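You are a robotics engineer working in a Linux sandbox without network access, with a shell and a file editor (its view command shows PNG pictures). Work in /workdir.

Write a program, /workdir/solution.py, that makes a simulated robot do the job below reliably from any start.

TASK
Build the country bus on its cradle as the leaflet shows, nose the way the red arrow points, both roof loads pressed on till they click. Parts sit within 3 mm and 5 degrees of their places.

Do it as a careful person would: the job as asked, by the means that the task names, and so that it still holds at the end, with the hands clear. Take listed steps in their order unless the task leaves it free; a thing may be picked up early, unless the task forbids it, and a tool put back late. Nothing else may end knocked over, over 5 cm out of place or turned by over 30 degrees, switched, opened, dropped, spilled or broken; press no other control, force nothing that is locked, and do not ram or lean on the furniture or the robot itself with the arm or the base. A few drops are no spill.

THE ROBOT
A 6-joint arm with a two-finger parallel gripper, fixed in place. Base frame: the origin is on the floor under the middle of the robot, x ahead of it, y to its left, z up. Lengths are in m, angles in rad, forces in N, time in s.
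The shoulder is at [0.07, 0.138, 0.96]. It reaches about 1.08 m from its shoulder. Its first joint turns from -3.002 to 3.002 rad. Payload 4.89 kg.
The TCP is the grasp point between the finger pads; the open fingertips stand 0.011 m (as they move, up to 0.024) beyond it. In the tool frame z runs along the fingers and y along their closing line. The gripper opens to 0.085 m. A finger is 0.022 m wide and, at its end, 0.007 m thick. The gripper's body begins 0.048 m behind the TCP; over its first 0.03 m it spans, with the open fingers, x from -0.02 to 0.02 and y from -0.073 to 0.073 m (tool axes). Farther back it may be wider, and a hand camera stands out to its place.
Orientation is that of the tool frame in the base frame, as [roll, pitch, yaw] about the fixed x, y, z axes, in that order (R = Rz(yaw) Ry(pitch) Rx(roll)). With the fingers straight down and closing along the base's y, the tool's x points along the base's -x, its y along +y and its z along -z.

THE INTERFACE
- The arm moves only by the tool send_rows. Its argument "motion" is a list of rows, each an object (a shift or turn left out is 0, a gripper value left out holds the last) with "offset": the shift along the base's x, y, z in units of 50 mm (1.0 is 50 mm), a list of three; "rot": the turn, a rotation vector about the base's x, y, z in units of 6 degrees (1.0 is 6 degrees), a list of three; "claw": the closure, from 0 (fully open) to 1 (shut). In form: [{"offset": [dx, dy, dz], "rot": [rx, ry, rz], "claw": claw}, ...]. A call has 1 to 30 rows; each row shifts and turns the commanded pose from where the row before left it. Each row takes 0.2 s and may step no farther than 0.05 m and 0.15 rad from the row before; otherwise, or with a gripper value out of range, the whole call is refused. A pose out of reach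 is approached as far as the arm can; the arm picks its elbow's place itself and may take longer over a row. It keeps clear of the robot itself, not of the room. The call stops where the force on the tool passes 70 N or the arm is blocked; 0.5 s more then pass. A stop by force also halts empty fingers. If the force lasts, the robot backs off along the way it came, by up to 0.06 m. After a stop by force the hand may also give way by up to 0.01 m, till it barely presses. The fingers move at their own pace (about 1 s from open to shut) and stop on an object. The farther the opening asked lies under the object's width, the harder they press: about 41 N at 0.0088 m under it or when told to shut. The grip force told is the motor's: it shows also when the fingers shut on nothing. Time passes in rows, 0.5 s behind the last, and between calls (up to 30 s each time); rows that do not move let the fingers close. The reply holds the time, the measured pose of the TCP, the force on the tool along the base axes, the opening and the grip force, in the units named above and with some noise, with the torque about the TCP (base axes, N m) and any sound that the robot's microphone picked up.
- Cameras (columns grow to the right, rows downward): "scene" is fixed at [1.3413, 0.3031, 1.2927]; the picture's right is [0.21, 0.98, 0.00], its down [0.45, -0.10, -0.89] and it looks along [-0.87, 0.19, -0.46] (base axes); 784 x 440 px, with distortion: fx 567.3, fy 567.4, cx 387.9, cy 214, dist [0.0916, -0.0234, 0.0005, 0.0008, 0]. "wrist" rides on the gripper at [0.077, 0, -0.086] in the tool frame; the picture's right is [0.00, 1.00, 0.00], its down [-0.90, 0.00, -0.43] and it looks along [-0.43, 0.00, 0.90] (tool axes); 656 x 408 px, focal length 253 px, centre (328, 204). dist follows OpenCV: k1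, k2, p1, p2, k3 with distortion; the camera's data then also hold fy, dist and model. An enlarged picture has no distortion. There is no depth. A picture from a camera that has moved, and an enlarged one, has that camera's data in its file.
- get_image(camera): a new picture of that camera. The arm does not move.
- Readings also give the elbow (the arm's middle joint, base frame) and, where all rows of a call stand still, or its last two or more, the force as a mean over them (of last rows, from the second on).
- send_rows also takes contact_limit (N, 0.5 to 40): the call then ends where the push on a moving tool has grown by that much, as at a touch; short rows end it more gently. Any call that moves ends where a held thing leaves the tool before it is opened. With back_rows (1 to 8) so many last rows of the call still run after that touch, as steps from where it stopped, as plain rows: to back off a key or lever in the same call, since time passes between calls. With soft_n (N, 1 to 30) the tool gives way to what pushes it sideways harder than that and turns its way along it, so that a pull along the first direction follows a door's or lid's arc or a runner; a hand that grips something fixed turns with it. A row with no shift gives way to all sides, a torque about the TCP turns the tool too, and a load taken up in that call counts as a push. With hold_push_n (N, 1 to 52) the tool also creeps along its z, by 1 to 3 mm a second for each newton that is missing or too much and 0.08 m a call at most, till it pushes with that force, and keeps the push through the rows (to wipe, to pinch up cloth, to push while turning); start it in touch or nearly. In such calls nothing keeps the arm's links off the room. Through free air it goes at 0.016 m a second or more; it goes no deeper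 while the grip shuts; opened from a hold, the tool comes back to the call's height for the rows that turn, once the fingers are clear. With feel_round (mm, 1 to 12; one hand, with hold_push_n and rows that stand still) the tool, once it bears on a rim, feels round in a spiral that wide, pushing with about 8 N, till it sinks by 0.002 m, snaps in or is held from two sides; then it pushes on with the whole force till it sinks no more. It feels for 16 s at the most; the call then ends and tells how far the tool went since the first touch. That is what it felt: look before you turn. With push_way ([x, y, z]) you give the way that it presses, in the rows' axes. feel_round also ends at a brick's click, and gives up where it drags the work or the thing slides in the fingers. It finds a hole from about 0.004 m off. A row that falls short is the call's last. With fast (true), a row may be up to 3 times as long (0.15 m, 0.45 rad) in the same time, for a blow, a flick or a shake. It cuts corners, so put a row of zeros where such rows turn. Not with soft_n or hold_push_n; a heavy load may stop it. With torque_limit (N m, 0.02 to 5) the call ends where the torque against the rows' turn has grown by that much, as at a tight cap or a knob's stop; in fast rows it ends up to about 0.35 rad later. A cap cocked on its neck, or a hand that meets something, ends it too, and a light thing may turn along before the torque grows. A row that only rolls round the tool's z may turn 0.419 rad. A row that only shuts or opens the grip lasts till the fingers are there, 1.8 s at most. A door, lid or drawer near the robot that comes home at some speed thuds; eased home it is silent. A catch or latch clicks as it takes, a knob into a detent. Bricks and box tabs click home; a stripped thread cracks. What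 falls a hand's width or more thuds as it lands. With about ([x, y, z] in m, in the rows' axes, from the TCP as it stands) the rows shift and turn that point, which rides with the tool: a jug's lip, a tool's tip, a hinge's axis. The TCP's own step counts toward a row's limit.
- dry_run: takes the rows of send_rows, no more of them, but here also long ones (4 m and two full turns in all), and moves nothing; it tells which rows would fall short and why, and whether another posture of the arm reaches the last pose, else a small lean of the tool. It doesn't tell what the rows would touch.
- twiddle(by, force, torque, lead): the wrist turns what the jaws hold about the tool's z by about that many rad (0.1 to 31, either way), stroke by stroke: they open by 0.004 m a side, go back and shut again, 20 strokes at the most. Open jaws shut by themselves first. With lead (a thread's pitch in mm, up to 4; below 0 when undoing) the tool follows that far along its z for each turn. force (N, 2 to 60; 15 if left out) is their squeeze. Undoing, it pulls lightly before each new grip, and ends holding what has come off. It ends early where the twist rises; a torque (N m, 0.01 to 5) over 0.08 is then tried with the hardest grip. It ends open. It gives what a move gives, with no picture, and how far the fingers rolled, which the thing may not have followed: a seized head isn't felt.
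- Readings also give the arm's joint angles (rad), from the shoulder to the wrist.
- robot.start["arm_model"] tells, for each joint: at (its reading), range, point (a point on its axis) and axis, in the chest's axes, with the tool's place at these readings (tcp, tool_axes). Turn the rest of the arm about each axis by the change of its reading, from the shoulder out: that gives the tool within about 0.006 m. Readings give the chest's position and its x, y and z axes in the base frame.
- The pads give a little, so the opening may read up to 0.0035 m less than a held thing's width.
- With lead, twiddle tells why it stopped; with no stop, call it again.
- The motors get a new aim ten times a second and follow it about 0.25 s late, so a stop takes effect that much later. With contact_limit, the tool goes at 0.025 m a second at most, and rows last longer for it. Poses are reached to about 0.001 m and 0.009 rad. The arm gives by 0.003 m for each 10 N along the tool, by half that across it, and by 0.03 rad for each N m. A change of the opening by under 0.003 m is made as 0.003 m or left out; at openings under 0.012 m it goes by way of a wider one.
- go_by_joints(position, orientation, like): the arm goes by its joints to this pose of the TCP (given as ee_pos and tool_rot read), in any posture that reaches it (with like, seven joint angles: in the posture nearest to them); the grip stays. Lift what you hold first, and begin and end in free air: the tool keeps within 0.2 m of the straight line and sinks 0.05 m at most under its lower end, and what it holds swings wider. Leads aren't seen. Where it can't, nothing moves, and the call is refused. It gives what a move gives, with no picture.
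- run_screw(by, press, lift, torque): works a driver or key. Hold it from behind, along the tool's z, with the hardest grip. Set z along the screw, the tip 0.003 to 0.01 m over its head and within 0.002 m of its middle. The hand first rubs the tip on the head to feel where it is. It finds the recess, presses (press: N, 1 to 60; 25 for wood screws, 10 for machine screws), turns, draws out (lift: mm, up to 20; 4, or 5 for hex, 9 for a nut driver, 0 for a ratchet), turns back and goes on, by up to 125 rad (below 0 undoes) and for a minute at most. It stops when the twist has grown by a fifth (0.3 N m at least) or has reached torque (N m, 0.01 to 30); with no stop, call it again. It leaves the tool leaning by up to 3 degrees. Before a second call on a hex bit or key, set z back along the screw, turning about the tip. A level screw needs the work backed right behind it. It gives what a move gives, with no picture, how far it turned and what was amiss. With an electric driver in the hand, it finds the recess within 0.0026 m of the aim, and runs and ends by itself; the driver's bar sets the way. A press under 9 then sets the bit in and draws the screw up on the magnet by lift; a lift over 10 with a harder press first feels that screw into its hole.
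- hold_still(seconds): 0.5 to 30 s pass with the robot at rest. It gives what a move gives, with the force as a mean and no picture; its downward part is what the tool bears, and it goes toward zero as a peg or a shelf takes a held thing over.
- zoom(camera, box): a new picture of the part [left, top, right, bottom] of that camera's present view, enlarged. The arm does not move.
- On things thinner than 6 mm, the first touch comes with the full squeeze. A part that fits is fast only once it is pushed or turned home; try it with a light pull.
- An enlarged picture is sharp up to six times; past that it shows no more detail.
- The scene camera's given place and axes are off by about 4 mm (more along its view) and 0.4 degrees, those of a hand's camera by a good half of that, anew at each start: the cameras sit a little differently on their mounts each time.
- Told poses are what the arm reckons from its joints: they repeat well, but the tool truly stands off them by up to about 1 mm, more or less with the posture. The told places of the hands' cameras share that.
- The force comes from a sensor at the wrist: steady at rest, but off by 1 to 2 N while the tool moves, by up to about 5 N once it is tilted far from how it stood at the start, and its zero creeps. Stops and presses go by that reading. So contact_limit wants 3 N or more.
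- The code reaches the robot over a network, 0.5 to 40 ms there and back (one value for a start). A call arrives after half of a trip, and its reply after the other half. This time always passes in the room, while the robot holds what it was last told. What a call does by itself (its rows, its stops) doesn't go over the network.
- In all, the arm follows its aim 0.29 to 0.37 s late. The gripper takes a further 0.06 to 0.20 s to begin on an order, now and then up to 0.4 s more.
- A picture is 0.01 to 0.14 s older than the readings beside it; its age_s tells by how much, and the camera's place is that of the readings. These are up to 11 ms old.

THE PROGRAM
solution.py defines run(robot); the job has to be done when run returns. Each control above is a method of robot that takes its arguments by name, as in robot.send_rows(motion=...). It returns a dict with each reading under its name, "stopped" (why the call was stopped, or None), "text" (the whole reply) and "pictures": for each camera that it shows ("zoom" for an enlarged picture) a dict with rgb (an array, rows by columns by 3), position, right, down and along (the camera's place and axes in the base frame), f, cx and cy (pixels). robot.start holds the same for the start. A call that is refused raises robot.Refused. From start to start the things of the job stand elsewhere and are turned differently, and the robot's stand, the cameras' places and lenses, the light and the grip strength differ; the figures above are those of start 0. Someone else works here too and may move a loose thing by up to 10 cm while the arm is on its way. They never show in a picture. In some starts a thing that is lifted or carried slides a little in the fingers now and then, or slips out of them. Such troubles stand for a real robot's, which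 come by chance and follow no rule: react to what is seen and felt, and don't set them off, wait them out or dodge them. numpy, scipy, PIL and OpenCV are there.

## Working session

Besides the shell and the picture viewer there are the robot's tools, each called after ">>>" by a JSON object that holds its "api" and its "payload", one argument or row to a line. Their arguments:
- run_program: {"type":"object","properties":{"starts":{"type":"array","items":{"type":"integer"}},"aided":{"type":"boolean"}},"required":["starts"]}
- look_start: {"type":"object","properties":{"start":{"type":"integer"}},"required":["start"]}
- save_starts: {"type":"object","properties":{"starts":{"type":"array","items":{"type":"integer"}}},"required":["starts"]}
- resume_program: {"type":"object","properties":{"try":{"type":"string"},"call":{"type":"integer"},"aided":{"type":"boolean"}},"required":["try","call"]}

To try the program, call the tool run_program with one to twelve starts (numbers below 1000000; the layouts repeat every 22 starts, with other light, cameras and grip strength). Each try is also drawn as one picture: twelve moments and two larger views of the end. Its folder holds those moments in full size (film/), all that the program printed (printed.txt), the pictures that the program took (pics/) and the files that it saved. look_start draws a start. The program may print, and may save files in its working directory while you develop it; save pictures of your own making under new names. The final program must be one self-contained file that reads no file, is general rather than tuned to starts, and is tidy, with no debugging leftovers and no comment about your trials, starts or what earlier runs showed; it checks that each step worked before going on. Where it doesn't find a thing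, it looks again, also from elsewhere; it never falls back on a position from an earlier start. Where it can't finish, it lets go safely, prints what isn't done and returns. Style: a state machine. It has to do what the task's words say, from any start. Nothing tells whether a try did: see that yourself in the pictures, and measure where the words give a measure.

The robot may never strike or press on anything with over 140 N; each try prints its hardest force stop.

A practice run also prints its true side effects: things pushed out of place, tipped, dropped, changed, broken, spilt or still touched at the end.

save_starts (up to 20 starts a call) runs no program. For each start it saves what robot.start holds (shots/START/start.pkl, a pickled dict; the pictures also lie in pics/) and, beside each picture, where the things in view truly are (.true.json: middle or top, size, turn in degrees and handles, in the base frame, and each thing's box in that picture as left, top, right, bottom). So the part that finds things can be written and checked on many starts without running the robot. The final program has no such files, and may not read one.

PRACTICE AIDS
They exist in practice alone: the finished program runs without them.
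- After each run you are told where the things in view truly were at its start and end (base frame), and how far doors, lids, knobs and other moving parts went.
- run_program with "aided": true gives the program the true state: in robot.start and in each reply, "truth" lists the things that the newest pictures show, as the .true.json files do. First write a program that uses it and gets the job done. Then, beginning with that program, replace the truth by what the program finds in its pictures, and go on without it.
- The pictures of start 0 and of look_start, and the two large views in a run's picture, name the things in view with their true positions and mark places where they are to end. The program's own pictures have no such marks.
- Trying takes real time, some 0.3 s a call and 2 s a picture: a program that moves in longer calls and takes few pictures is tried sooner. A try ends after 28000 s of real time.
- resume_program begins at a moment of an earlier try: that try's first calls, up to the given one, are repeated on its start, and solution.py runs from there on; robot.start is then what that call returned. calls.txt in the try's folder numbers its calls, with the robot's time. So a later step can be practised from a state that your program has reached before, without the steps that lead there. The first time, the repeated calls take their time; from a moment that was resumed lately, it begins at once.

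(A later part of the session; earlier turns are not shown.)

```bash
cd /workdir && cat src/30_vision.py src/35_finder.py src/37_stereo.py
```

```text
# ---------------------------------------------------------------- pictures and pose fitting

class Body:
    """A thing of some kind, or a bare shape, at a pose."""

    def __init__(self, kind, T):
        self.kind, self.model, self.T = kind, getattr(kind, "model", kind), T
        self.quality = 0.0

    def cloud(self):
        return apply(self.T, self.model.cloud)

    def cuts(self, other):
        """Whether a good part of this body lies inside the other."""
        if norm(self.middle() - other.middle()) > self.model.radius + other.model.radius:
            return False
        core = apply(inverse(other.T) @ self.T, self.model.skin - 2 * MM * self.model.skin_normals)
        return np.mean(other.model.colour_at(core) != "") > 0.05

    def middle(self):
        return apply(self.T, self.model.centre)


class Shot:
    """One standpoint of a camera. Its slip is how far it truly stands off its told place."""

    def __init__(self, mount=None, hand=()):
        self.mount = np.eye(4) if mount is None else mount
        self.hand = list(hand)
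        self.slip = np.zeros(6)


class Picture:
    def __init__(self, data, shot):
        self.shot, self.f, self.centre = shot, data["f"], np.array([data["cx"], data["cy"]])
        self.rgb = np.ascontiguousarray(data["rgb"], np.uint8)
        if data.get("dist") is not None:
            K = np.array([[self.f, 0, data["cx"]], [0, data.get("fy", self.f), data["cy"]], [0, 0, 1]])
            self.rgb = cv2.undistort(self.rgb, K, np.array(data["dist"], float))
        axes = Rotation.from_matrix(np.array([data["right"], data["down"], data["along"]]).T)
        self.told = pose(data["position"], axes.as_matrix())
        self.size = np.array(self.rgb.shape[1::-1])
        self.grey = table_grey(self.rgb)
        self._slopes = self._tints = None

    def camera(self):
        return nudged(self.told @ self.shot.mount, self.shot.slip)

    def project(self, points):
        """The points' pixels and depths."""
        q = apply(inverse(self.camera()), points)
        depth = np.maximum(q[..., 2], 1e-3)
        return q[..., :2] / depth[..., None] * self.f + self.centre, depth

    def rays(self, pixels):
        flat = (np.asarray(pixels, float) - self.centre) / self.f
        return np.concatenate([flat, np.ones_like(flat[..., :1])], -1) @ self.camera()[:3, :3].T

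    def shows(self, pixels, margin=3):
        return ((pixels > margin) & (pixels < self.size - 1 - margin)).all(-1)

    def on_level(self, pixels, height):
        """Where the pixels' rays meet the level plane of that height."""
        eye, rays = self.camera()[:3, 3], self.rays(pixels)
        return eye + rays * (height - eye[2]) / np.minimum(rays[..., 2:], -1e-3)

    def reduced(self, factor):
        """A coarser copy."""
        small = copy.copy(self)
        small.rgb = cv2.resize(self.rgb, None, fx=1 / factor, fy=1 / factor, interpolation=cv2.INTER_AREA)
        small.f, small.centre, small.size = self.f / factor, self.centre / factor, np.array(small.rgb.shape[1::-1])
        small._slopes = small._tints = None
        return small

    def slopes(self):
        """The colour gradients across and down, on a scale that lifts the dark tones."""
        if self._slopes is None:
            tone = cv2.GaussianBlur((self.rgb.astype(np.float32) / 255 + 0.02) ** 0.7, (0, 0), 0.9)
            self._slopes = [cv2.Scharr(tone, -1, dx, 1 - dx, scale=1 / 32) for dx in (1, 0)]
        return self._slopes

    def tints(self):
        """Hue, saturation and value, with the table's grey as white."""
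        if self._tints is None:
            smooth = cv2.GaussianBlur(self.rgb.astype(np.float32), (0, 0), 0.8)
            self._tints = cv2.cvtColor(smooth / self.grey.astype(np.float32), cv2.COLOR_RGB2HSV)
        return self._tints

    def silhouette(self, body):
        mask = np.zeros(self.rgb.shape[:2], np.uint8)
        for solid in body.model.solids:
            pixels, depth = self.project(apply(body.T, solid.corners))
            if depth.min() > 5 * MM:
                cv2.fillConvexPoly(mask, cv2.convexHull(np.floor(pixels).astype(np.int32)), 1)
        return mask


def table_grey(rgb):
    """The colour of the commonest grey in a picture, which is the table's."""
    pixels = rgb[::5, ::5].reshape(-1, 3).clip(1).astype(float)
    chroma = np.log(pixels) - np.log(pixels).mean(1, keepdims=True)
    usable, grey = (pixels.min(1) > 50) & (pixels.max(1) < 250), np.full(3, 128.0)
    for radius in (0.25, 0.15, 0.08, 0.05, 0.05):
        near = usable & (np.linalg.norm(chroma - np.log(grey) + np.log(grey).mean(), axis=1) < radius)
        if near.any():
            grey = np.median(pixels[near], 0)
    return grey


def sample(image, pixels):
    """The image's values at a 2-d array of pixel positions, given from the picture's corner."""
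    return cv2.remap(image, (pixels - 0.5).astype(np.float32), None, cv2.INTER_LINEAR)


def in_sight(picture, points, bodies):
    """Which of the points are in the picture and hidden by none of the bodies."""
    eye = picture.camera()[:3, 3]
    seen = picture.shows(picture.project(points)[0])
    for body in list(bodies) + picture.shot.hand:
        which = np.flatnonzero(seen)
        to = body.middle() - eye
        if len(which) and (to @ to - (unit(points[which] - eye) @ to) ** 2).min() < body.model.radius ** 2:
            seen[which] = ~hidden_by(body.model.solids, body.T, eye, points[which])
    return seen


def visible_edges(picture, body, others, most=None):
    """The body's edge samples in the picture: points, normals in the picture and rim flags."""
    eye = picture.camera()[:3, 3]
    points, tangents, rim = body.model.outline(apply(inverse(body.T), eye))
    points, tangents = apply(body.T, points), tangents @ body.T[:3, :3].T
    keep = np.abs((unit(points - eye) * tangents).sum(1)) < 0.95
    if most:
        keep &= np.arange(len(keep)) * 0.618034 % 1 < 2 * most / len(body.model.edge_rows)
    keep[keep] = in_sight(picture, points[keep], [body] + [b for b in others if b is not body])
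    points, tangents = points[keep], tangents[keep]
    along = unit(picture.project(points + tangents * 0.1 * MM)[0] - picture.project(points)[0])
    return points, along[:, ::-1] * [-1, 1], rim[keep]


EDGE_CONTRAST = 0.012


class Match:
    """The edges that a picture shows near a body's own edges."""

    def __init__(self, picture, body, others, reach):
        self.picture, self.body = picture, body
        self.points, normals, self.rim = visible_edges(picture, body, others)
        self.count = len(self.points)
        if not self.count:
            return
        pixels, depth = picture.project(self.points)
        self.pixels, self.normals, self.pixel = pixels, normals, depth / picture.f
        span = int(np.clip(reach / np.median(self.pixel), 3, 60)) + 1
        line = pixels[:, None] + normals[:, None] * np.arange(-span, span + 1)[:, None]
        side = normals[:, None, ::-1] * [-1.5, 1.5]
        gx, gy = (sum(sample(g, line + k * side) for k in (-1, 0, 1)) / 3 for g in picture.slopes())
        nx, ny = normals[:, 0, None, None], normals[:, 1, None, None]
        response = np.linalg.norm(gx * nx + gy * ny, axis=2) - 0.7 * np.linalg.norm(gy * nx - gx * ny, axis=2)
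        before, here, after = response[:, :-2], response[:, 1:-1], response[:, 2:]
        peaks = np.where((here > before) & (here >= after), np.maximum(here, 0), 0)
        where = np.arange(1 - span, span) + 0.5 * (before - after) / np.minimum(before + after - 2 * here, -1e-9)
        best = np.argsort(-peaks, axis=1)[:, :5]
        height = np.take_along_axis(peaks, best, 1)
        self.strength = height ** 2 / (height ** 2 + EDGE_CONTRAST ** 2)
        self.offsets = np.where(height > 0, np.take_along_axis(where, best, 1), 0) * self.pixel[:, None]
        flat = (pixels - picture.centre) / picture.f
        self.across = np.c_[normals, -(normals * flat).sum(1)] @ picture.camera()[:3, :3].T

    def jacobian(self, pivot):
        return np.c_[self.across, np.cross(self.points - pivot, self.across)]

    def pull(self, moved, blur):
        """For each sample, the offset of the edge that it belongs to and a weight."""
        blur = np.maximum(blur, 0.8 * self.pixel)[:, None]
        like = self.strength * np.exp(-0.5 * ((self.offsets - moved[:, None]) / blur) ** 2)
        total = like.sum(1) + 1e-12
        noise = np.hypot(0.6 * MM, 1.5 * self.pixel) * np.sqrt(2 * MM / self.body.model.step)
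        return (like * self.offsets).sum(1) / total, total / (total + 0.15) / noise ** 2

    def found(self):
        """For each sample, how surely the picture has an edge right there."""
        close = np.abs(self.offsets) < np.maximum(0.5 * MM, 1.1 * self.pixel)[:, None]
        return (self.strength * close).max(1)


def leeway(shift, angle, R=None):
    """The information matrix of a pose that is known to these sigmas, in the axes R."""
    axes = np.kron(np.eye(2), np.eye(3) if R is None else R[:3, :3])
    return axes @ np.diag(np.r_[np.broadcast_to(shift, 3), np.broadcast_to(angle, 3)] ** -2.0) @ axes.T


def fit(pictures, loose, fixed=(), others=(), reach=2 * MM, slip=None, mount=None):
    """Moves the loose bodies till their edges lie on those in the pictures.

    loose maps each body to the leeway of its present pose. The fixed bodies are matched but stay
    put; the others only hide things. With slip or mount (leeways) each shot's standpoint, or the
    camera's place on the hand, is fitted too.
    """
    shots = list(dict.fromkeys(picture.shot for picture in pictures))
    index = {item: 6 * k for k, item in enumerate(list(loose) + (shots if slip is not None else []))}
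    size = 6 * len(index) + 6
    prior = np.zeros((size, size))
    for item, k in index.items():
        prior[k:k + 6, k:k + 6] = loose.get(item, slip)
    prior[-6:, -6:] = leeway(1e-7, 1e-7) if mount is None else mount
    scene = list(dict.fromkeys([*loose, *fixed, *others]))
    total = np.zeros(size)
    blurs = [reach]
    while blurs[-1] > 0.25 * MM:
        blurs.append(max(blurs[-1] * 0.5, 0.25 * MM))
    for blur in blurs:
        terms = []
        for picture in pictures:
            camera = picture.camera()
            for body in [*loose, *fixed]:
                match = Match(picture, body, scene, 2.5 * blur + 0.5 * MM)
                if not match.count:
                    continue
                J = np.zeros((match.count, size))
                by_camera = -match.jacobian(camera[:3, 3])
                J[:, -6:] = by_camera @ np.kron(np.eye(2), camera[:3, :3])
                if body in index:
                    J[:, index[body]:index[body] + 6] = match.jacobian(body.T[:3, 3])
                if picture.shot in index:
                    J[:, index[picture.shot]:index[picture.shot] + 6] = by_camera
                terms.append((match, J))
        step = np.zeros(size)
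        for share in (1.0, 1.0, 0.85, 0.85, 0.7, 0.7, 0.6, 0.6):
            H, g = prior.copy(), -prior @ total
            for match, J in terms:
                offset, weight = match.pull(J @ step, blur * share)
                H += J.T @ (J * weight[:, None])
                g += J.T @ (weight * offset)
            step = np.linalg.solve(H, g)
        total += step
        for item, k in index.items():
            if item in loose:
                item.T = nudged(item.T, step[k:k + 6])
            else:
                item.slip = item.slip + step[k:k + 6]
        if mount is not None:
            shots[0].mount[:] = shots[0].mount @ nudged(np.eye(4), step[-6:])


def edge_support(pictures, body, others):
    """How much of the body's visible outline the pictures bear out, on the whole and on its weakest side."""
    compass = np.array([np.cos(np.arange(8) * np.pi / 4), np.sin(np.arange(8) * np.pi / 4)])
    found, weights, sides = [], [], []
    for picture in pictures:
        match = Match(picture, body, others, MM)
        if match.count:
            outward = np.sign((match.normals * (match.pixels - match.pixels.mean(0))).sum(1, keepdims=True))
            found.append(match.found())
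            weights.append(np.where(match.rim, 1.0, 0.4))
            sides.append(np.maximum(outward * match.normals @ compass, 0) ** 2)
    if not found:
        return 0.0
    found, weights = np.concatenate(found), np.concatenate(weights)
    sides, whole = np.vstack(sides) * weights[:, None], found @ weights / weights.sum()
    return float(np.sqrt(whole * ((found @ sides + whole / 2) / (sides.sum(0) + 0.5)).min()))


# ---------------------------------------------------------------- recognising things

# The spans of hue (degrees), saturation and value that each paint shows beside the table's grey.
PAINTS = {
    "red": ((-3, 10), (0.42, 1), (0.2, 9)),
    "orange": ((15, 22.5), (0.46, 1), (0.2, 9)),
    "wood": ((24.5, 32), (0.36, 0.8), (0.15, 9)),
    "tan": ((26, 37), (0.26, 0.54), (0.2, 9)),
    "yellow": ((33, 48), (0.44, 1), (0.2, 9)),
    "green": ((70, 150), (0.2, 0.7), (0.12, 9)),
    "blue": ((214, 232), (0.28, 1), (0.12, 9)),
    "cream": ((28, 50), (0.09, 0.32), (0.6, 9)),
    "silver": (None, (-1, 0.13), (0.4, 9)),
    "table": (None, (-1, 0.04), (0.6, 1.2)),
}


def within(values, span, soft):
    return np.clip(1 + np.minimum(values - span[0], span[1] - values) / soft, 0, 1)


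def likeness(tints, colour):
    """How well the pixels' tints fit a paint, from 0 to 1."""
    hue, saturation, value = np.moveaxis(tints, -1, 0)
    if colour == "any":
        return np.ones_like(value)
    if colour == "black":
        return within(value, (-1, 0.5), 0.25) * within(saturation * value, (-1, 0.08), 0.07)
    hues, saturations, values = PAINTS[colour]
    like = within(saturation, saturations, 0.02 + 0.2 * abs(saturations[0]) if hues else 0.06) * within(value, values, 0.15)
    return like * within((hue + 60) % 360 - 60, hues, 2.5 + 0.8 / np.maximum(value, 0.1)) if hues else like


def explained(picture, bodies):
    """How far each pixel is accounted for by the hand or by one of the bodies."""
    share, grow = np.zeros(picture.rgb.shape[:2], np.float32), np.ones((5, 5), np.uint8)
    for body in bodies:
        where = cv2.dilate(picture.silhouette(body), grow) > 0
        if where.any():
            tints = picture.tints()[where]
            like = np.max([likeness(tints, colour) for colour in body.model.colours if colour != "any"], 0)
            share[where] = np.maximum(share[where], like)
    share = cv2.morphologyEx(share, cv2.MORPH_CLOSE, grow)
    for hand in picture.shot.hand:
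        share[cv2.dilate(picture.silhouette(hand), grow) > 0] = 1
    return share


def leads(picture, kind, free, level):
    """Places over the level where the picture has an unexplained patch of the kind's colours."""
    tints, model, found = picture.tints(), kind.model, []
    level += 15 * MM
    pixel = picture.project(picture.on_level(picture.centre, level))[1] / picture.f
    sigma = 0.5 * model.radius / pixel
    shrink = max(1, int(sigma / 4))
    for rank, colour in enumerate(kind.keys):
        like = likeness(tints, colour)
        if colour == "silver":
            value = (100 * tints[..., 2]).clip(0, 255).astype(np.uint8)
            like = like * within(np.abs(value - cv2.medianBlur(value, 21).astype(np.float32)), (30, 999), 18)
        small = cv2.resize((like * free).astype(np.float32), None, fx=1 / shrink, fy=1 / shrink, interpolation=cv2.INTER_AREA)
        density = cv2.GaussianBlur(small, (0, 0), sigma / shrink)
        expected = model.area * (model.skin_colours == colour).mean() / 5 / (3 * np.pi * (sigma * pixel) ** 2)
        peaks = (density >= ndimage.maximum_filter(density, 2 * int(sigma / shrink) + 1)) & (density > 0.12 * expected)
        for v, u in np.argwhere(peaks):
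            oddness = abs(np.log(density[v, u] / expected)) + rank
            found.append((oddness, picture.on_level(np.array([u + 0.5, v + 0.5]) * shrink, level)))
    return [place for oddness, place in sorted(found, key=lambda lead: lead[0]) if oddness < 2.5]


def facing_skin(picture, body, others, most):
    """Some of the body's skin points that the picture shows: points, colours and seen areas."""
    model = body.model
    facing = (unit(apply(inverse(body.T), picture.camera()[:3, 3]) - model.skin) * model.skin_normals).sum(1)
    which = np.flatnonzero(facing > 0.15)
    every = max(1.0, len(which) / most)
    which = which[np.argsort(which * 0.618034 % 1)[:most]]
    points = apply(body.T, model.skin[which])
    seen = in_sight(picture, points, [body] + [b for b in others if b is not body])
    return points[seen], model.skin_colours[which[seen]], facing[which[seen]] * every * (1.5 * model.step) ** 2


def colour_support(pictures, body, others):
    """How well the pictures show the body's colours, and the share of its skin that they see."""
    right, total = np.zeros((2, len(body.model.colours)))
    for picture in pictures:
        points, colours, areas = facing_skin(picture, body, others, 600)
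        pixels = picture.project(points)[0].astype(int)
        tints = picture.tints()[pixels[:, 1], pixels[:, 0]]
        for k, colour in enumerate(body.model.colours):
            if colour != "any":
                right[k] += likeness(tints[colours == colour], colour) @ areas[colours == colour]
                total[k] += areas[colours == colour].sum()
    weights = (total + 20 * MM ** 2) ** -0.3
    return float(right @ weights / (total @ weights + 1e-12)), total.sum() / body.model.area


def quality(pictures, body, others):
    """How well the pictures bear the body out, from 0 to 1, by its edges and its colours."""
    colours, seen = colour_support(pictures, body, others)
    if seen < 1 / 60:
        return 0.0
    clashes = any(body.cuts(other) for other in others if other is not body)
    return edge_support(pictures, body, others) * colours * (0.6 if clashes else 1.0)


class Scanner:
    """Slides a kind's outline and colours over a coarse copy of a picture."""
    SLANTS, EDGE_WORTH = 8, 3 * MM

    def __init__(self, picture, kind, place, others):
        self.kind, self.pixel = kind, max(0.9 * MM, kind.model.radius / 60)
        self.full, self.others = picture, others
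        fine = picture.project(place)[1] / picture.f
        self.picture = picture.reduced(max(1.0, self.pixel / fine))
        self.pixel = max(self.pixel, fine)
        tints, free = self.picture.tints(), 1 - explained(self.picture, others)
        plain = likeness(tints, "table")
        layers = []
        for colour in kind.model.colours:
            like = likeness(tints, colour)
            layers.append(free * (like * (2 - plain) - 1) - 0.2 * (1 - free))
        gx, gy = self.picture.slopes()
        for angle in np.arange(self.SLANTS) * np.pi / self.SLANTS:
            c, s = np.cos(angle), np.sin(angle)
            response = np.maximum(np.linalg.norm(gx * c + gy * s, axis=2) - np.linalg.norm(gy * c - gx * s, axis=2), 0)
            layers.append(cv2.GaussianBlur(response ** 2 / (response ** 2 + 0.03 ** 2), (0, 0), 0.8) * 2 - 0.5)
        self.pad = int(kind.model.radius / self.pixel) + 30
        self.layers = np.pad(np.array(layers, np.float32), [(0, 0), (self.pad,) * 2, (self.pad,) * 2])

    def template(self, body):
        picture = self.picture
        points, colours, areas = facing_skin(picture, body, (), 130)
        edges, normals, rim = visible_edges(picture, body, (), 150)
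        slants = np.round(np.arctan2(normals[:, 1], normals[:, 0]) / np.pi * self.SLANTS).astype(int) % self.SLANTS
        length = max(1.0, len(body.model.edge_rows) / 2 / 150) * body.model.step
        pixels, depth = picture.project(np.vstack([points, edges]))
        return (pixels, np.r_[np.searchsorted(body.model.colours, colours), len(body.model.colours) + slants],
                np.r_[areas, np.where(rim, 1.0, 0.5) * length * self.EDGE_WORTH] / depth ** 2)

    def slide(self, T, reach, stride):
        """The best score of the pose within reach on its level, and the pose that has it."""
        body = Body(self.kind, T)
        pixels, layers, weights = self.template(body)
        steps = np.arange(-(reach / self.pixel // stride), reach / self.pixel // stride + 1).astype(int) * stride
        shifts = np.array(list(itertools.product(steps, steps)))
        _, height, width = self.layers.shape
        at = np.floor(pixels).astype(int) + self.pad
        spots = (layers * height * width + at @ [1, width])[:, None] + shifts @ [1, width]
        scores = weights @ self.layers.take(spots, mode="clip")
        middle = body.middle()
        there = self.picture.on_level(self.picture.project(middle)[0] + shifts[np.argmax(scores)], middle[2])
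        return scores.max(), shifted(T, there - middle)

    def search(self, poses, reach, step, keep=4):
        """The best few distinct poses near the given ones, which are a step of yaw apart."""
        stride = 2 if reach < 14 * self.pixel else 3
        best = []
        for _, T in sorted((self.slide(T, reach, stride) for T in poses), key=lambda item: -item[0]):
            if all(apart(self.kind, T, other)[1] > min(2.5 * step, 37 * DEG) for other in best):
                best.append(T)
            if len(best) == 2 * keep:
                break
        finer = [max((self.slide(spun(self.kind, T, share * step), 3.1 * self.pixel, 1)
                      for share in (-0.5, -0.25, 0, 0.25, 0.5)), key=lambda item: item[0]) for T in best]
        return sorted(finer, key=lambda item: -item[0])[:keep]

    def bodies(self, found, give):
        """The better of the scored poses as bodies that are fitted to the full picture."""
        bodies = [Body(self.kind, T) for score, T in found if score > max(0.0, 0.7 * found[0][0])]
        for body in bodies:
            fit([self.full], {body: give}, others=self.others, reach=2 * self.pixel)
            body.quality = quality([self.full], body, self.others)
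        return bodies


def spun(kind, T, angle, axis=Z):
    """The pose turned about an axis through the thing's middle."""
    middle = apply(T, kind.model.centre)
    return pose(middle) @ pose(R=turn(axis * angle)) @ pose(-middle) @ T


def apart(kind, A, B):
    """The distance and the angle between two poses of a thing, its symmetries aside."""
    A = kind.twin_near(A, B)
    return norm(apply(A, kind.model.centre) - apply(B, kind.model.centre)), norm(difference(A, B)[3:])


def resting_poses(kind, place, level, step):
    """The kind in each of its rests and at each step of yaw, with its middle over the place."""
    for rest in kind.rests:
        middle = apply(rest, kind.model.centre) * [1, 1, 0]
        T = shifted(rest, np.r_[place[:2], level] - middle)
        for angle in np.arange(0, 2 * np.pi - 1e-6, step):
            if angle and apart(kind, spun(kind, T, angle), T)[1] < 0.4 * step:
                break
            yield spun(kind, T, angle)


def leaning_poses(kind, place, level):
    """The kind tipped out of its rests in all directions, with its lowest corner on the level."""
    for T in resting_poses(kind, place, level, 30 * DEG):
        axes = [axis for axis in T[:3, :3].T if abs(axis[2]) < 0.7]
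        for axis, angle in itertools.product(axes[:2], (-40, -20, 20, 40)):
            tipped = spun(kind, T, angle * DEG, axis)
            if apart(kind, tipped, T)[1] > 10 * DEG:
                yield shifted(tipped, Z * (level - apply(tipped, kind.model.corners)[:, 2].min()))


FREE = leeway(4 * MM, 8 * DEG)
ON_LEVEL = leeway([4 * MM, 4 * MM, 0.4 * MM], [0.5 * DEG, 0.5 * DEG, 8 * DEG])


def recognise(picture, kind, place, levels, others, give=ON_LEVEL):
    """Likely bodies of the kind that rest on one of the levels near the place."""
    step = (15 if kind.model.radius < 60 * MM else 7.5) * DEG
    scanner = Scanner(picture, kind, place, others)
    pixel = picture.project(place)[0]
    poses = [T for level in levels for T in resting_poses(kind, picture.on_level(pixel, level + 15 * MM), level, step)]
    found = scanner.search(poses, 8 * MM + 0.4 * kind.model.radius, step)
    return scanner.bodies(found, give)


def recognise_leaning(picture, kind, place, levels, others):
    """The like for a thing that leans on something."""
    scanner = Scanner(picture, kind, place, others)
    pixel = picture.project(place)[0]
    poses = [T for level in levels for T in leaning_poses(kind, picture.on_level(pixel, level + 15 * MM), level)]
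    return scanner.bodies(scanner.search(poses, 8 * MM + 0.4 * kind.model.radius, 30 * DEG, 6), FREE)


# ---------------------------------------------------------------- depth from two pictures

def stereo_points(left, right, level):
    """Points on what stands above the level, from two pictures taken side by side at one height."""
    eye, base = left.camera()[:3, 3], right.camera()[:3, 3] - left.camera()[:3, 3]
    cell, size = 2 * MM, np.array([900, 700])
    ahead = unit(base * [1, 1, 0])
    middle = left.on_level(left.centre, level)
    grid = np.dstack(np.meshgrid(*[(np.arange(n) - n / 2) * cell for n in size])) @ [ahead, np.cross(Z, ahead)] + middle
    views, usable = [], []
    for picture in (left, right):
        pixels = picture.project(grid)[0]
        views.append(sample(picture.rgb, pixels))
        usable.append(sample(1 - explained(picture, ()), pixels) > 0.99)
    matcher = cv2.StereoSGBM_create(minDisparity=-16, numDisparities=80, blockSize=5, P1=300, P2=2400, disp12MaxDiff=1,
                                    uniquenessRatio=15, speckleWindowSize=40, speckleRange=1)
    shift = matcher.compute(*views).astype(np.float32) / 16
    rows, columns = np.indices(shift.shape, np.float32)
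    partner = np.dstack([columns - shift, rows]) + 0.5
    smooth = [cv2.GaussianBlur(view.astype(np.float32), (0, 0), 0.8) for view in views]
    contrast = cv2.blur(np.abs(cv2.Sobel(smooth[0], cv2.CV_32F, 1, 0, scale=1 / 8)).max(2), (5, 5))
    mismatch = cv2.blur(np.abs(smooth[0] - sample(smooth[1], partner)).max(2), (5, 5))
    sure = cv2.erode((usable[0] & (sample(usable[1].astype(np.uint8), partner) > 0)).astype(np.uint8), np.ones((7, 7))) > 0
    sure &= (shift > 0.3) & (contrast > 5) & (mismatch < 4 + 0.45 * contrast)
    share = norm(base) / (norm(base) + shift[sure] * cell)
    return eye + (grid[sure] - eye) * share[:, None]
```

```bash
cd /workdir && cat src/40_arm.py src/50_planner.py
```

```text
# ---------------------------------------------------------------- the arm

DOWN = np.diag([-1.0, 1.0, -1.0])
JOINT_CAP = 25 * MM
ROW_SHIFT, ROW_TURN, MOST_ROWS = 50 * MM, 6 * DEG, 30


class Trouble(Exception):
    """A step did not go as it should; the job may try it again."""


class NoRoom(Trouble):
    """The planner has found no clear way; nothing has moved."""


class Chain:
    """The arm's kinematics in its elbow-up posture, from the model in the first readings."""

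    def __init__(self, start):
        model, chest = start["arm_model"], pose(start["chest position"], np.array(start["chest axes"]).T)
        real = [k for k, axis in enumerate(model["axis"]) if any(axis)]
        points = apply(chest, np.array(model["point"])[real])
        axes = np.array(model["axis"])[real] @ chest[:3, :3].T
        tool = pose(apply(chest, np.array(model["tcp"])), chest[:3, :3] @ np.array(model["tool_axes"]).T)
        wrist = points[4] + axes[4] * ((points[5] - points[4]) @ axes[4])
        self.base, self.ranges = points[0], np.array(model["range"])[real]
        self.side, self.elbow_side = (wrist - self.base) @ axes[1], (points[2] - self.base) @ axes[1]
        self.upper, self.fore = (norm(np.cross(points[k + 1] - points[k], axes[1])) for k in (1, 2))
        self.wrist, self.flange = norm(wrist - points[4]), (tool[:3, 3] - wrist) @ tool[:3, 2]

    def solve(self, T):
        """For tool poses: the joint angles, their least distance from trouble, and the links' ends."""
        x, z = T[..., :3, 0], T[..., :3, 2]
        wrist = T[..., :3, 3] - self.flange * z
        away = np.maximum(np.linalg.norm((wrist - self.base)[..., :2], axis=-1), self.side)
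        swing = np.arctan2(wrist[..., 1] - self.base[1], wrist[..., 0] - self.base[0]) - np.arcsin(self.side / away)
        out = np.stack([np.cos(swing), np.sin(swing), 0 * swing], -1)
        side = np.cross(Z, out)
        link = unit(np.cross(z, side))
        knuckle = wrist - self.wrist * link
        ahead, above = ((knuckle - self.base) * out).sum(-1), (knuckle - self.base)[..., 2]
        cosine = (ahead ** 2 + above ** 2 - self.upper ** 2 - self.fore ** 2) / (2 * self.upper * self.fore)
        bend = np.arccos(np.clip(cosine, -1, 1))
        lean = np.arctan2(ahead, above) - np.arctan2(self.fore * np.sin(bend), self.upper + self.fore * np.cos(bend))
        joints = np.stack([swing, lean, bend, lean + bend + np.arctan2(link[..., 2], (link * out).sum(-1)),
                           np.arccos(np.clip((z * side).sum(-1), -1, 1)),
                           np.arctan2((np.cross(x, link) * z).sum(-1), -(link * x).sum(-1))], -1)
        slack = np.minimum(joints - self.ranges[:, 0], self.ranges[:, 1] - joints).min(-1)
        slack = np.minimum.reduce([slack, bend - 0.15, np.sin(joints[..., 4]) - 0.35, 4 * (away - 2 * self.side)])
        elbow = self.base + self.upper * (np.sin(lean)[..., None] * out + np.cos(lean)[..., None] * Z)
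        fore_end = knuckle + (self.elbow_side - self.side) * side
        links = np.stack([elbow + self.elbow_side * side, fore_end, fore_end - JOINT_CAP * side, knuckle,
                          knuckle - JOINT_CAP * link, wrist, wrist - JOINT_CAP * z, wrist + 0.07 * z], -2)
        return joints, slack, links

    def reaches(self, T):
        return self.solve(T)[1] > 0.04

    def arc(self, A, B):
        """Poses from A to B round the robot's base, turning the way that the last joint allows."""
        def polar(T):
            at, tilt = T[:3, 3] - self.base, align(-Z, T[:3, 2])
            R = tilt.T @ T[:3, :3] @ DOWN
            return np.r_[np.hypot(*at[:2]), np.arctan2(at[1], at[0]), at[2], np.arctan2(R[1, 0], R[0, 0]), rotvec(tilt)]

        def cartesian(v):
            at = self.base + [v[0] * np.cos(v[1]), v[0] * np.sin(v[1]), v[2]]
            return pose(at, turn(v[4:]) @ turn(Z * v[3]) @ DOWN)

        start, change = polar(A), polar(B) - polar(A)
        turned = np.diff(self.solve(np.array([A, B]))[0], axis=0)[0]
        change[3] += 2 * np.pi * np.round((turned[0] - turned[5] - change[3]) / (2 * np.pi))
        count = int(max(norm(change[:3]) / 0.03, norm(change[3:]) / 0.12)) + 1
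        return [cartesian(start + change * (k + 1) / count) for k in range(count)]


def rows_through(start, path, pace, most_turn=0.13):
    """Rows that lead from the start through the path's poses, each at most pace long."""
    rows = []
    for here, there in zip([start] + list(path), path):
        delta = difference(there, here)
        count = int(max(norm(delta[:3]) / pace, norm(delta[3:]) / most_turn) - 1e-6) + 1
        row = {"offset": (delta[:3] / count / ROW_SHIFT).tolist()}
        if norm(delta[3:]) > 1e-5:
            row["rot"] = (delta[3:] / count / ROW_TURN).tolist()
        rows += [row] * count
    return rows


class Arm:
    """The robot's controls, with the readings of the latest reply."""

    def __init__(self, robot):
        self.robot, self.chain = robot, Chain(robot.start)
        self.mount, self.heard = np.eye(4), ""
        self.read(robot.start)

    def read(self, reply):
        self.T = pose(reply["ee_pos"], Rotation.from_euler("xyz", reply["tool_rot"]).as_matrix())
        self.opening = reply["grip_width"]
        self.stopped = reply["stopped"]
        self.heard += " " + str(reply.get("heard", ""))

    def send(self, rows, **options):
        """Runs the rows; tells whether they all ran."""
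        for first in range(0, len(rows), MOST_ROWS):
            self.read(self.robot.send_rows(motion=rows[first:first + MOST_ROWS], **options))
            if self.stopped:
                return False
        return True

    def follow(self, path, pace=0.045, opening=None, **options):
        """Moves through the poses and comes to rest; tells whether nothing stopped it."""
        rows = rows_through(self.T, path, pace) + [{}, {}]
        if opening is not None:
            rows[0] = dict(rows[0], claw=self.claw(opening))
        return self.send(rows, **options)

    def go(self, path, **options):
        """Like follow, for a path that has to be free and in reach."""
        if not self.follow(path, **options):
            raise Trouble(f"the arm stopped: {self.stopped}")
        if norm(difference(path[-1], self.T) * [1, 1, 1, 0.1, 0.1, 0.1]) > 5 * MM:
            raise Trouble("the arm fell short")

    def feel(self, T, limit, pace=5 * MM):
        """Moves slowly to the pose; tells whether it got there without touching anything."""
        return self.follow([T], pace, contact_limit=limit)

    def clicked(self):
        """Whether a click has been heard since this was last asked."""
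        heard, self.heard = self.heard, ""
        return "snap" in heard or "click" in heard

    @staticmethod
    def claw(opening):
        return float(np.clip(1 - opening / FULL_OPENING, 0, 1))

    def set_opening(self, opening):
        self.send([{"claw": self.claw(opening)}, {}])

    def scene_picture(self):
        return Picture(self.robot.get_image(camera="scene")["pictures"]["scene"], Shot())

    def picture(self):
        shot = Shot(self.mount, [Body(HandShape.at(self.opening), self.T)])
        return Picture(self.robot.get_image(camera="wrist")["pictures"]["wrist"], shot)

    def enlarge(self, wide, points, margin):
        """The part of the hand's present picture that has the points in it, with a margin (m)."""
        pixels, depth = wide.project(points)
        pixels = pixels.clip(0, wide.size)
        span = np.ptp(pixels, axis=0) + 2 * margin * wide.f / np.median(depth)
        size = wide.size * np.clip((span / wide.size).max(), 1 / 6, 1)
        corner = np.clip((pixels.min(0) + pixels.max(0) - size) / 2, 0, wide.size - size)
        box = np.r_[corner, corner + size]
        picture = Picture(self.robot.zoom(camera="wrist", box=box.tolist())["pictures"]["zoom"], wide.shot)
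        left, top, right, bottom = np.round(box).astype(int)
        picture.grey = wide.grey * picture.rgb.mean((0, 1)) / np.maximum(wide.rgb[top:bottom, left:right].mean((0, 1)), 1)
        return picture


# ---------------------------------------------------------------- keeping clear

AMPLE = 20 * MM
LINK_RADIUS = 52 * MM


class Obstacles:
    """The table's level and points on all that stands on it, each with a margin to keep from it."""

    def __init__(self, chain, table, points, margins):
        self.chain, self.table = chain, table
        self.points, self.margins = points.astype(np.float32), margins.astype(np.float32)
        self.tree = cKDTree(points)

    def near(self, place):
        """Those that can matter to a hand at that place."""
        keep = np.linalg.norm((self.points - place)[:, :2], axis=1) < 0.5
        return Obstacles(self.chain, self.table, self.points[keep], self.margins[keep])

    def gap(self, T, opening, load=None):
        """The room round the arm, the hand and a solid that it holds, up to what is ample."""
        return self.tightest(T, opening, load)[0]

    def tightest(self, T, opening, load=None):
        """The gap, and the point that is nearest to the hand if that is what sets it."""
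        hand, links = HandShape.at(opening), self.chain.solve(T)[2]
        corners = hand.corners if load is None else np.vstack([hand.corners, load.corners])
        bones = np.linspace(links[:-1], links[1:], 9).reshape(-1, 3)
        room = min(AMPLE, (corners @ T[2, :3]).min() + T[2, 3] - self.table - 1.5 * MM,
                   min(bones[:, 2].min() - self.table, self.tree.query(bones, distance_upper_bound=0.1)[0].min()) - LINK_RADIUS)
        if room < 0:
            return room, None
        local = (self.points - T[:3, 3].astype(np.float32)) @ T[:3, :3].astype(np.float32)
        close = np.flatnonzero(inside(local, corners.min(0), corners.max(0)))
        local, culprit = local[close], None
        folded = np.c_[local[:, 0], np.abs(local[:, 1]), local[:, 2]]
        for solid, points in [(solid, folded) for solid in hand.half] + ([(load, local)] if load else []):
            which = np.flatnonzero(inside(points, solid.low, solid.high))
            gaps = solid.depth(points[which]) - self.margins[close[which]]
            if gaps.min(initial=room) < room:
                room, culprit = gaps.min(), self.points[close[which[np.argmin(gaps)]]]
        return room, culprit

    def blocks_view(self, eye, target, spare):
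        """Whether something stands on the line of sight, up to the spare distance from its end."""
        line = np.linspace(eye, target + unit(eye - target) * spare, 40)
        return self.tree.query(line, distance_upper_bound=0.01)[0].min() < 6 * MM


def inside(points, low, high, margin=AMPLE + 5 * MM):
    """Which of the points are within the margin of the box."""
    result = np.ones(len(points), bool)
    for k in (2, 0, 1):
        result &= np.abs(points[:, k] - (low[k] + high[k]) / 2) < (high[k] - low[k]) / 2 + margin
    return result


def transit(obstacles, start, end, opening, load=None):
    """The lowest clear path that rises from the start, swings over and comes down on the end."""
    chain, spare = obstacles.chain, 10 * MM if load is None else 18 * MM

    def pulled_in(T):
        inward = unit((chain.base - T[:3, 3]) * [1, 1, 0])
        tries = np.array([shifted(T, inward * k * 3 * MM) for k in range(50)])
        return tries[np.argmax(chain.reaches(tries))]

    for height in min(start[2, 3], end[2, 3]) + np.array([0, 15, 30, 45, 60, 80, 100, 130, 170, 220, 300]) * MM:
        ends = [shifted(T, Z * max(0.0, height - T[2, 3])) for T in (start, end)]
        path = [pulled_in(T) for T in [ends[0]] + chain.arc(*ends)]
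        if chain.reaches(np.array(path)).all() and all(obstacles.gap(T, opening, load) > spare for T in path):
            return path + [end]
    raise NoRoom("there is no clear way for the arm")


def way_out(T):
    """The direction, as nearly up as can be, in which open fingers slide off what is between them."""
    return unit(Z - T[:3, 1] * T[2, 1])


def hover(obstacles, T, way, opening, load=None):
    """The nearest pose that way from T with room to spare all round."""
    for rise in np.arange(0, 0.2, 5 * MM):
        if obstacles.gap(shifted(T, way * rise), opening, load) > (12 * MM if load is None else 18 * MM):
            return shifted(T, way * rise)
    raise NoRoom("there is no room over the place")


def fingertips_on(obstacles, now, point):
    """A clear and nearly upright tool pose that has the closed fingertips on the point."""
    out = unit((point - obstacles.chain.base) * [1, 1, 0])
    for lean in np.array([0, 8, 16, 24]) * DEG:
        axes = [turn(np.cross(out, Z) * lean) @ turn(Z * yaw * DEG) @ DOWN for yaw in range(0, 360, 15)]
        for R in sorted(axes, key=lambda R: norm(rotvec(R @ now[:3, :3].T))):
            T = pose(point - R[:, 2] * tip_reach(0), R)
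            if obstacles.chain.solve(np.array([T, shifted(T, 40 * MM * Z)]))[1].min() > 0.1 and obstacles.gap(T, 0) > 5 * MM:
                return T
    raise NoRoom("there is no clear way to press there")


SIGHT = turn(-Y * 10 * DEG) @ Z


def viewpoint(obstacles, now, opening, target, distance, wanted, size, lengthwise=np.zeros(3)):
    """A clear tool pose from which the camera sees the target, near one of the wanted directions.

    The picture's long side is laid lengthwise where that is given.
    """
    options = []
    for yaw, lean, share in itertools.product(range(0, 360, 15), (-35, -20, -10, 0, 10, 20, 30, 40), (1, 1.25, 1.6)):
        R = turn(Z * yaw * DEG) @ turn(-Y * lean * DEG) @ DOWN
        cost = np.arccos((np.array(wanted) @ R @ SIGHT).max().clip(-1, 1)) * 4 + abs(lean) / 60 + 2 * (share - 1)
        cost += norm(np.cross(R[:, 1], lengthwise))
        options.append((cost, pose(target - R @ (SIGHT * distance * share + LENS[:3, 3]), R)))
    costs, poses = (np.array(column) for column in zip(*options))
    joints, slack, _ = obstacles.chain.solve(poses)
    costs += 0.3 * np.abs(joints[:, 5] - obstacles.chain.solve(now)[0][5]) + 2 * np.maximum(0.3 - slack, 0)
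    for k in np.argsort(costs):
        T = poses[k]
        if slack[k] > 0.1 and obstacles.gap(T, opening) > 15 * MM \
                and not obstacles.blocks_view(apply(T, LENS[:3, 3]), target, size):
            return T
    raise NoRoom("there is no clear place to look from")


# ---------------------------------------------------------------- choosing grips

def openings_for(width):
    return [max(width + spare * MM, 14 * MM) for spare in (14, 9, 5)]


class Grips:
    """Tool poses in a thing's own frame, with the width that each takes and a cost."""
    known = {}

    def __init__(self, kind, poses, widths, costs):
        self.kind, self.poses, self.widths = kind, np.array(poses), np.array(widths)
        self.costs, self.spares = np.array(costs, np.float32), {}

    @classmethod
    def of(cls, kind):
        if kind not in cls.known:
            cls.known[kind] = cls(kind, *zip(*(grip for site in kind.sites for grip in cls._at_site(kind, site))))
        return cls.known[kind]

    @classmethod
    def as_held(cls, kind, in_hand, width):
        """The one grip in which the thing is held now."""
        grips = cls(kind, [inverse(in_hand)], [width], [0.0])
        grips.spares[0] = openings_for(width)
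        return grips

    @staticmethod
    def _at_site(kind, site):
        at, width, y = np.array(site.at) * MM, site.width * MM, site.axis
        grid = np.array(list(itertools.product(np.arange(-39, 40, 2) * MM, repeat=2))) @ [np.roll(y, 1), np.roll(y, 2)]
        solid = [kind.model.colour_at(at + grid + s * y * (width / 2 - 0.8 * MM)) != "" for s in (-1, 1)]
        face, rows = grid[solid[0] & solid[1]], []
        for angle in range(0, 360, 10):
            z = turn(y * angle * DEG) @ np.roll(y, 1)
            x = np.cross(y, z)
            for bite, side in itertools.product((10, 7, 4) if site.curved else (10, 7, 4, 2, -1), (0, -4, 4, -8, 8)):
                area = 4 * np.sum((np.abs(face @ x / MM - side) < 11) & (np.abs(face @ z / MM - bite + 18) < 18))
                tcp = at + x * side * MM + z * (bite * MM - tip_reach(width))
                rows += [(pose(tcp, np.array([s * x, s * y, z]).T), area, abs(side) / 20 + (10 - bite) / 30) for s in (-1, 1)]
        best = min(250, max(area for _, area, _ in rows))
        return [(T, width, site.cost + cost + 2 * max(0, 1 - area / best) ** 2)
                for T, area, cost in rows if area > 0.18 * best]

    def clears(self, T, opening):
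        """Whether the hand, at that pose in the thing's frame, is clear of the thing."""
        local = apply(inverse(T), self.kind.model.cloud)
        local[:, 1] = np.abs(local[:, 1])
        return all(solid.depth(local[inside(local, solid.low, solid.high, MM)]).min(initial=1) > 0.7 * MM
                   for solid in HandShape.at(opening).half)

    def openings(self, grip):
        """The openings, widest first, with which the hand gets round the thing for that grip."""
        if grip not in self.spares:
            T, width = self.poses[grip], self.widths[grip]
            closes = self.clears(T, width + 3 * MM)
            self.spares[grip] = [opening for opening in openings_for(width) if closes and self.clears(T, opening)]
            if not self.spares[grip]:
                self.costs[grip] = np.inf
        return self.spares[grip]


class Stance:
    """A pose in which a thing is taken or left, and the cost of each grip of it there.

    The costs begin as bounds from reach and lean alone; settle adds the check for room.
    """

    def __init__(self, grips, T, obstacles, standoff=np.zeros(3), cost=0.0):
        self.grips, self.T, self.obstacles, self.standoff, self.cost = grips, T, obstacles, standoff, cost
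        self.frames, self.opening = T @ grips.kind.twins, {}
        x, y, z = (self.frames[:, 2, :3] @ grips.poses[:, :3, k].T for k in range(3))
        height = self.frames[:, 2, :] @ grips.poses[:, :, 3].T - obstacles.table
        tips = height + z * tip_reach(grips.widths) - 11 * MM * np.abs(x) - (grips.widths / 2 + 9 * MM) * np.abs(y)
        housing = height - 72 * MM * z + np.minimum(112 * MM * x, -54 * MM * x)
        twin, grip = np.nonzero((z < -0.15) & (np.abs(y) < 0.7) & (tips > 1.5 * MM) & (housing > 5 * MM))
        tools = self.frames[twin] @ grips.poses[grip]
        lifted = tools + pose(standoff + Z * 40 * MM) - np.eye(4)
        slack = np.minimum(obstacles.chain.solve(tools)[1], obstacles.chain.solve(lifted)[1])
        lean = np.arccos(-z[twin, grip].clip(-1, 1))
        self.costs = np.full(z.shape, np.inf, np.float32)
        self.costs[twin, grip] = np.where(
            slack > 0.06, 0.5 * (lean / (30 * DEG)) ** 2 + 6 * y[twin, grip] ** 2 + 3 * np.maximum(0.3 - slack, 0), np.inf)
        self.best = self.costs.min(0)

    def tool(self, grip):
        """The tool's pose and opening for a grip that has been settled."""
        twin = int(np.argmin(self.costs[:, grip]))
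        return self.frames[twin] @ self.grips.poses[grip], self.opening[twin, grip]

    def settle(self, grip):
        """The grip's true cost here, found by checking its cheapest ways for room."""
        while True:
            twin = int(np.argmin(self.costs[:, grip]))
            if (twin, grip) in self.opening or np.isinf(self.costs[twin, grip]):
                self.best[grip] = self.costs[twin, grip]
                return self.best[grip]
            penalty, self.opening[twin, grip] = self._room(self.frames[twin], grip)
            self.costs[twin, grip] += penalty

    def _room(self, frame, grip):
        """A cost for the want of room round the hand, and the opening that has the least."""
        T, width, gap = frame @ self.grips.poses[grip], self.grips.widths[grip], self.obstacles.gap
        if not self.grips.openings(grip):
            return np.inf, None
        room, culprit = self.obstacles.tightest(T, width)
        if room <= 0:
            self._rule_out(culprit)
            return np.inf, None
        room, options = min(room, gap(shifted(T, self.standoff), width)), [(np.inf, None)]
        for opening in self.grips.openings(grip):
            least = min(room, gap(T, opening))
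            cost = max(0, 1 - least / (5 * MM)) ** 2 + 0.6 * max(0, 1 - (opening - width) / (14 * MM))
            above = [shifted(T, way_out(T) * rise * MM) for rise in (12, 30, 55, 80)]
            if least > 0 and cost < options[-1][0] and all(
                    gap(A, opening) > 0 and self.grips.clears(inverse(frame) @ A, opening) for A in above):
                options.append((cost, opening))
        return options[-1]

    def _rule_out(self, point):
        """Drops every grip in which the hand would stand where that point is."""
        if point is None:
            return
        for width in np.unique(self.grips.widths):
            twin, grip = np.nonzero(np.isfinite(self.costs) & (self.grips.widths == width))
            seen = np.einsum("kij,ki->kj", self.frames[:, :3, :3], point - self.frames[:, :3, 3])[twin]
            local = np.einsum("kij,ki->kj", self.grips.poses[grip, :3, :3], seen - self.grips.poses[grip, :3, 3])
            local[:, 1] = np.abs(local[:, 1])
            hit = np.any([solid.depth(local) < 0.8 * MM for solid in HandShape.at(width).half], 0)
            self.costs[twin[hit], grip[hit]] = np.inf
        self.best = self.costs.min(0)


REGRASP_COST = 5.0


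def cheapest_route(grips, start, stops, goal):
    """The cost of the cheapest way from start to goal by the stops, and its (stance, grip, stance) legs."""
    onward, via = [grips.costs + goal.best], [None]
    table = np.array([stop.best for stop in stops])
    for _ in range(2 if stops else 0):
        via.append((table + onward[-1]).min(1) + [REGRASP_COST + stop.cost for stop in stops])
        onward.append(grips.costs + (table + via[-1][:, None].astype(np.float32)).min(0))
    totals = np.array(onward) + start.best
    hops, grip = np.unravel_index(np.argmin(totals), totals.shape)
    cost, legs = totals[hops, grip], []
    for left in range(hops, 0, -1):
        stop = stops[int(np.argmin(table[:, grip] + via[left]))]
        legs.append((start, int(grip), stop))
        start, grip = stop, np.argmin(stop.best + onward[left - 1])
    return cost, legs + [(start, int(grip), goal)]


def best_route(grips, start, stops, goal):
    """A cheap route that has room all along, as its cost and its first leg."""
    best, patience = (np.inf, None), 0.0
    for _ in range(1500):
        cost, legs = cheapest_route(grips, start, stops, goal)
        if cost + patience >= best[0]:
            break
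        cost = -REGRASP_COST
        for here, grip, there in legs:
            cost += there.settle(grip) + there.cost + REGRASP_COST
            cost += here.settle(grip) + grips.costs[grip] if np.isfinite(cost) else 0
        if cost < best[0]:
            best = cost, legs[0]
        patience += 0.005 * np.isfinite(best[0])
    return best
```

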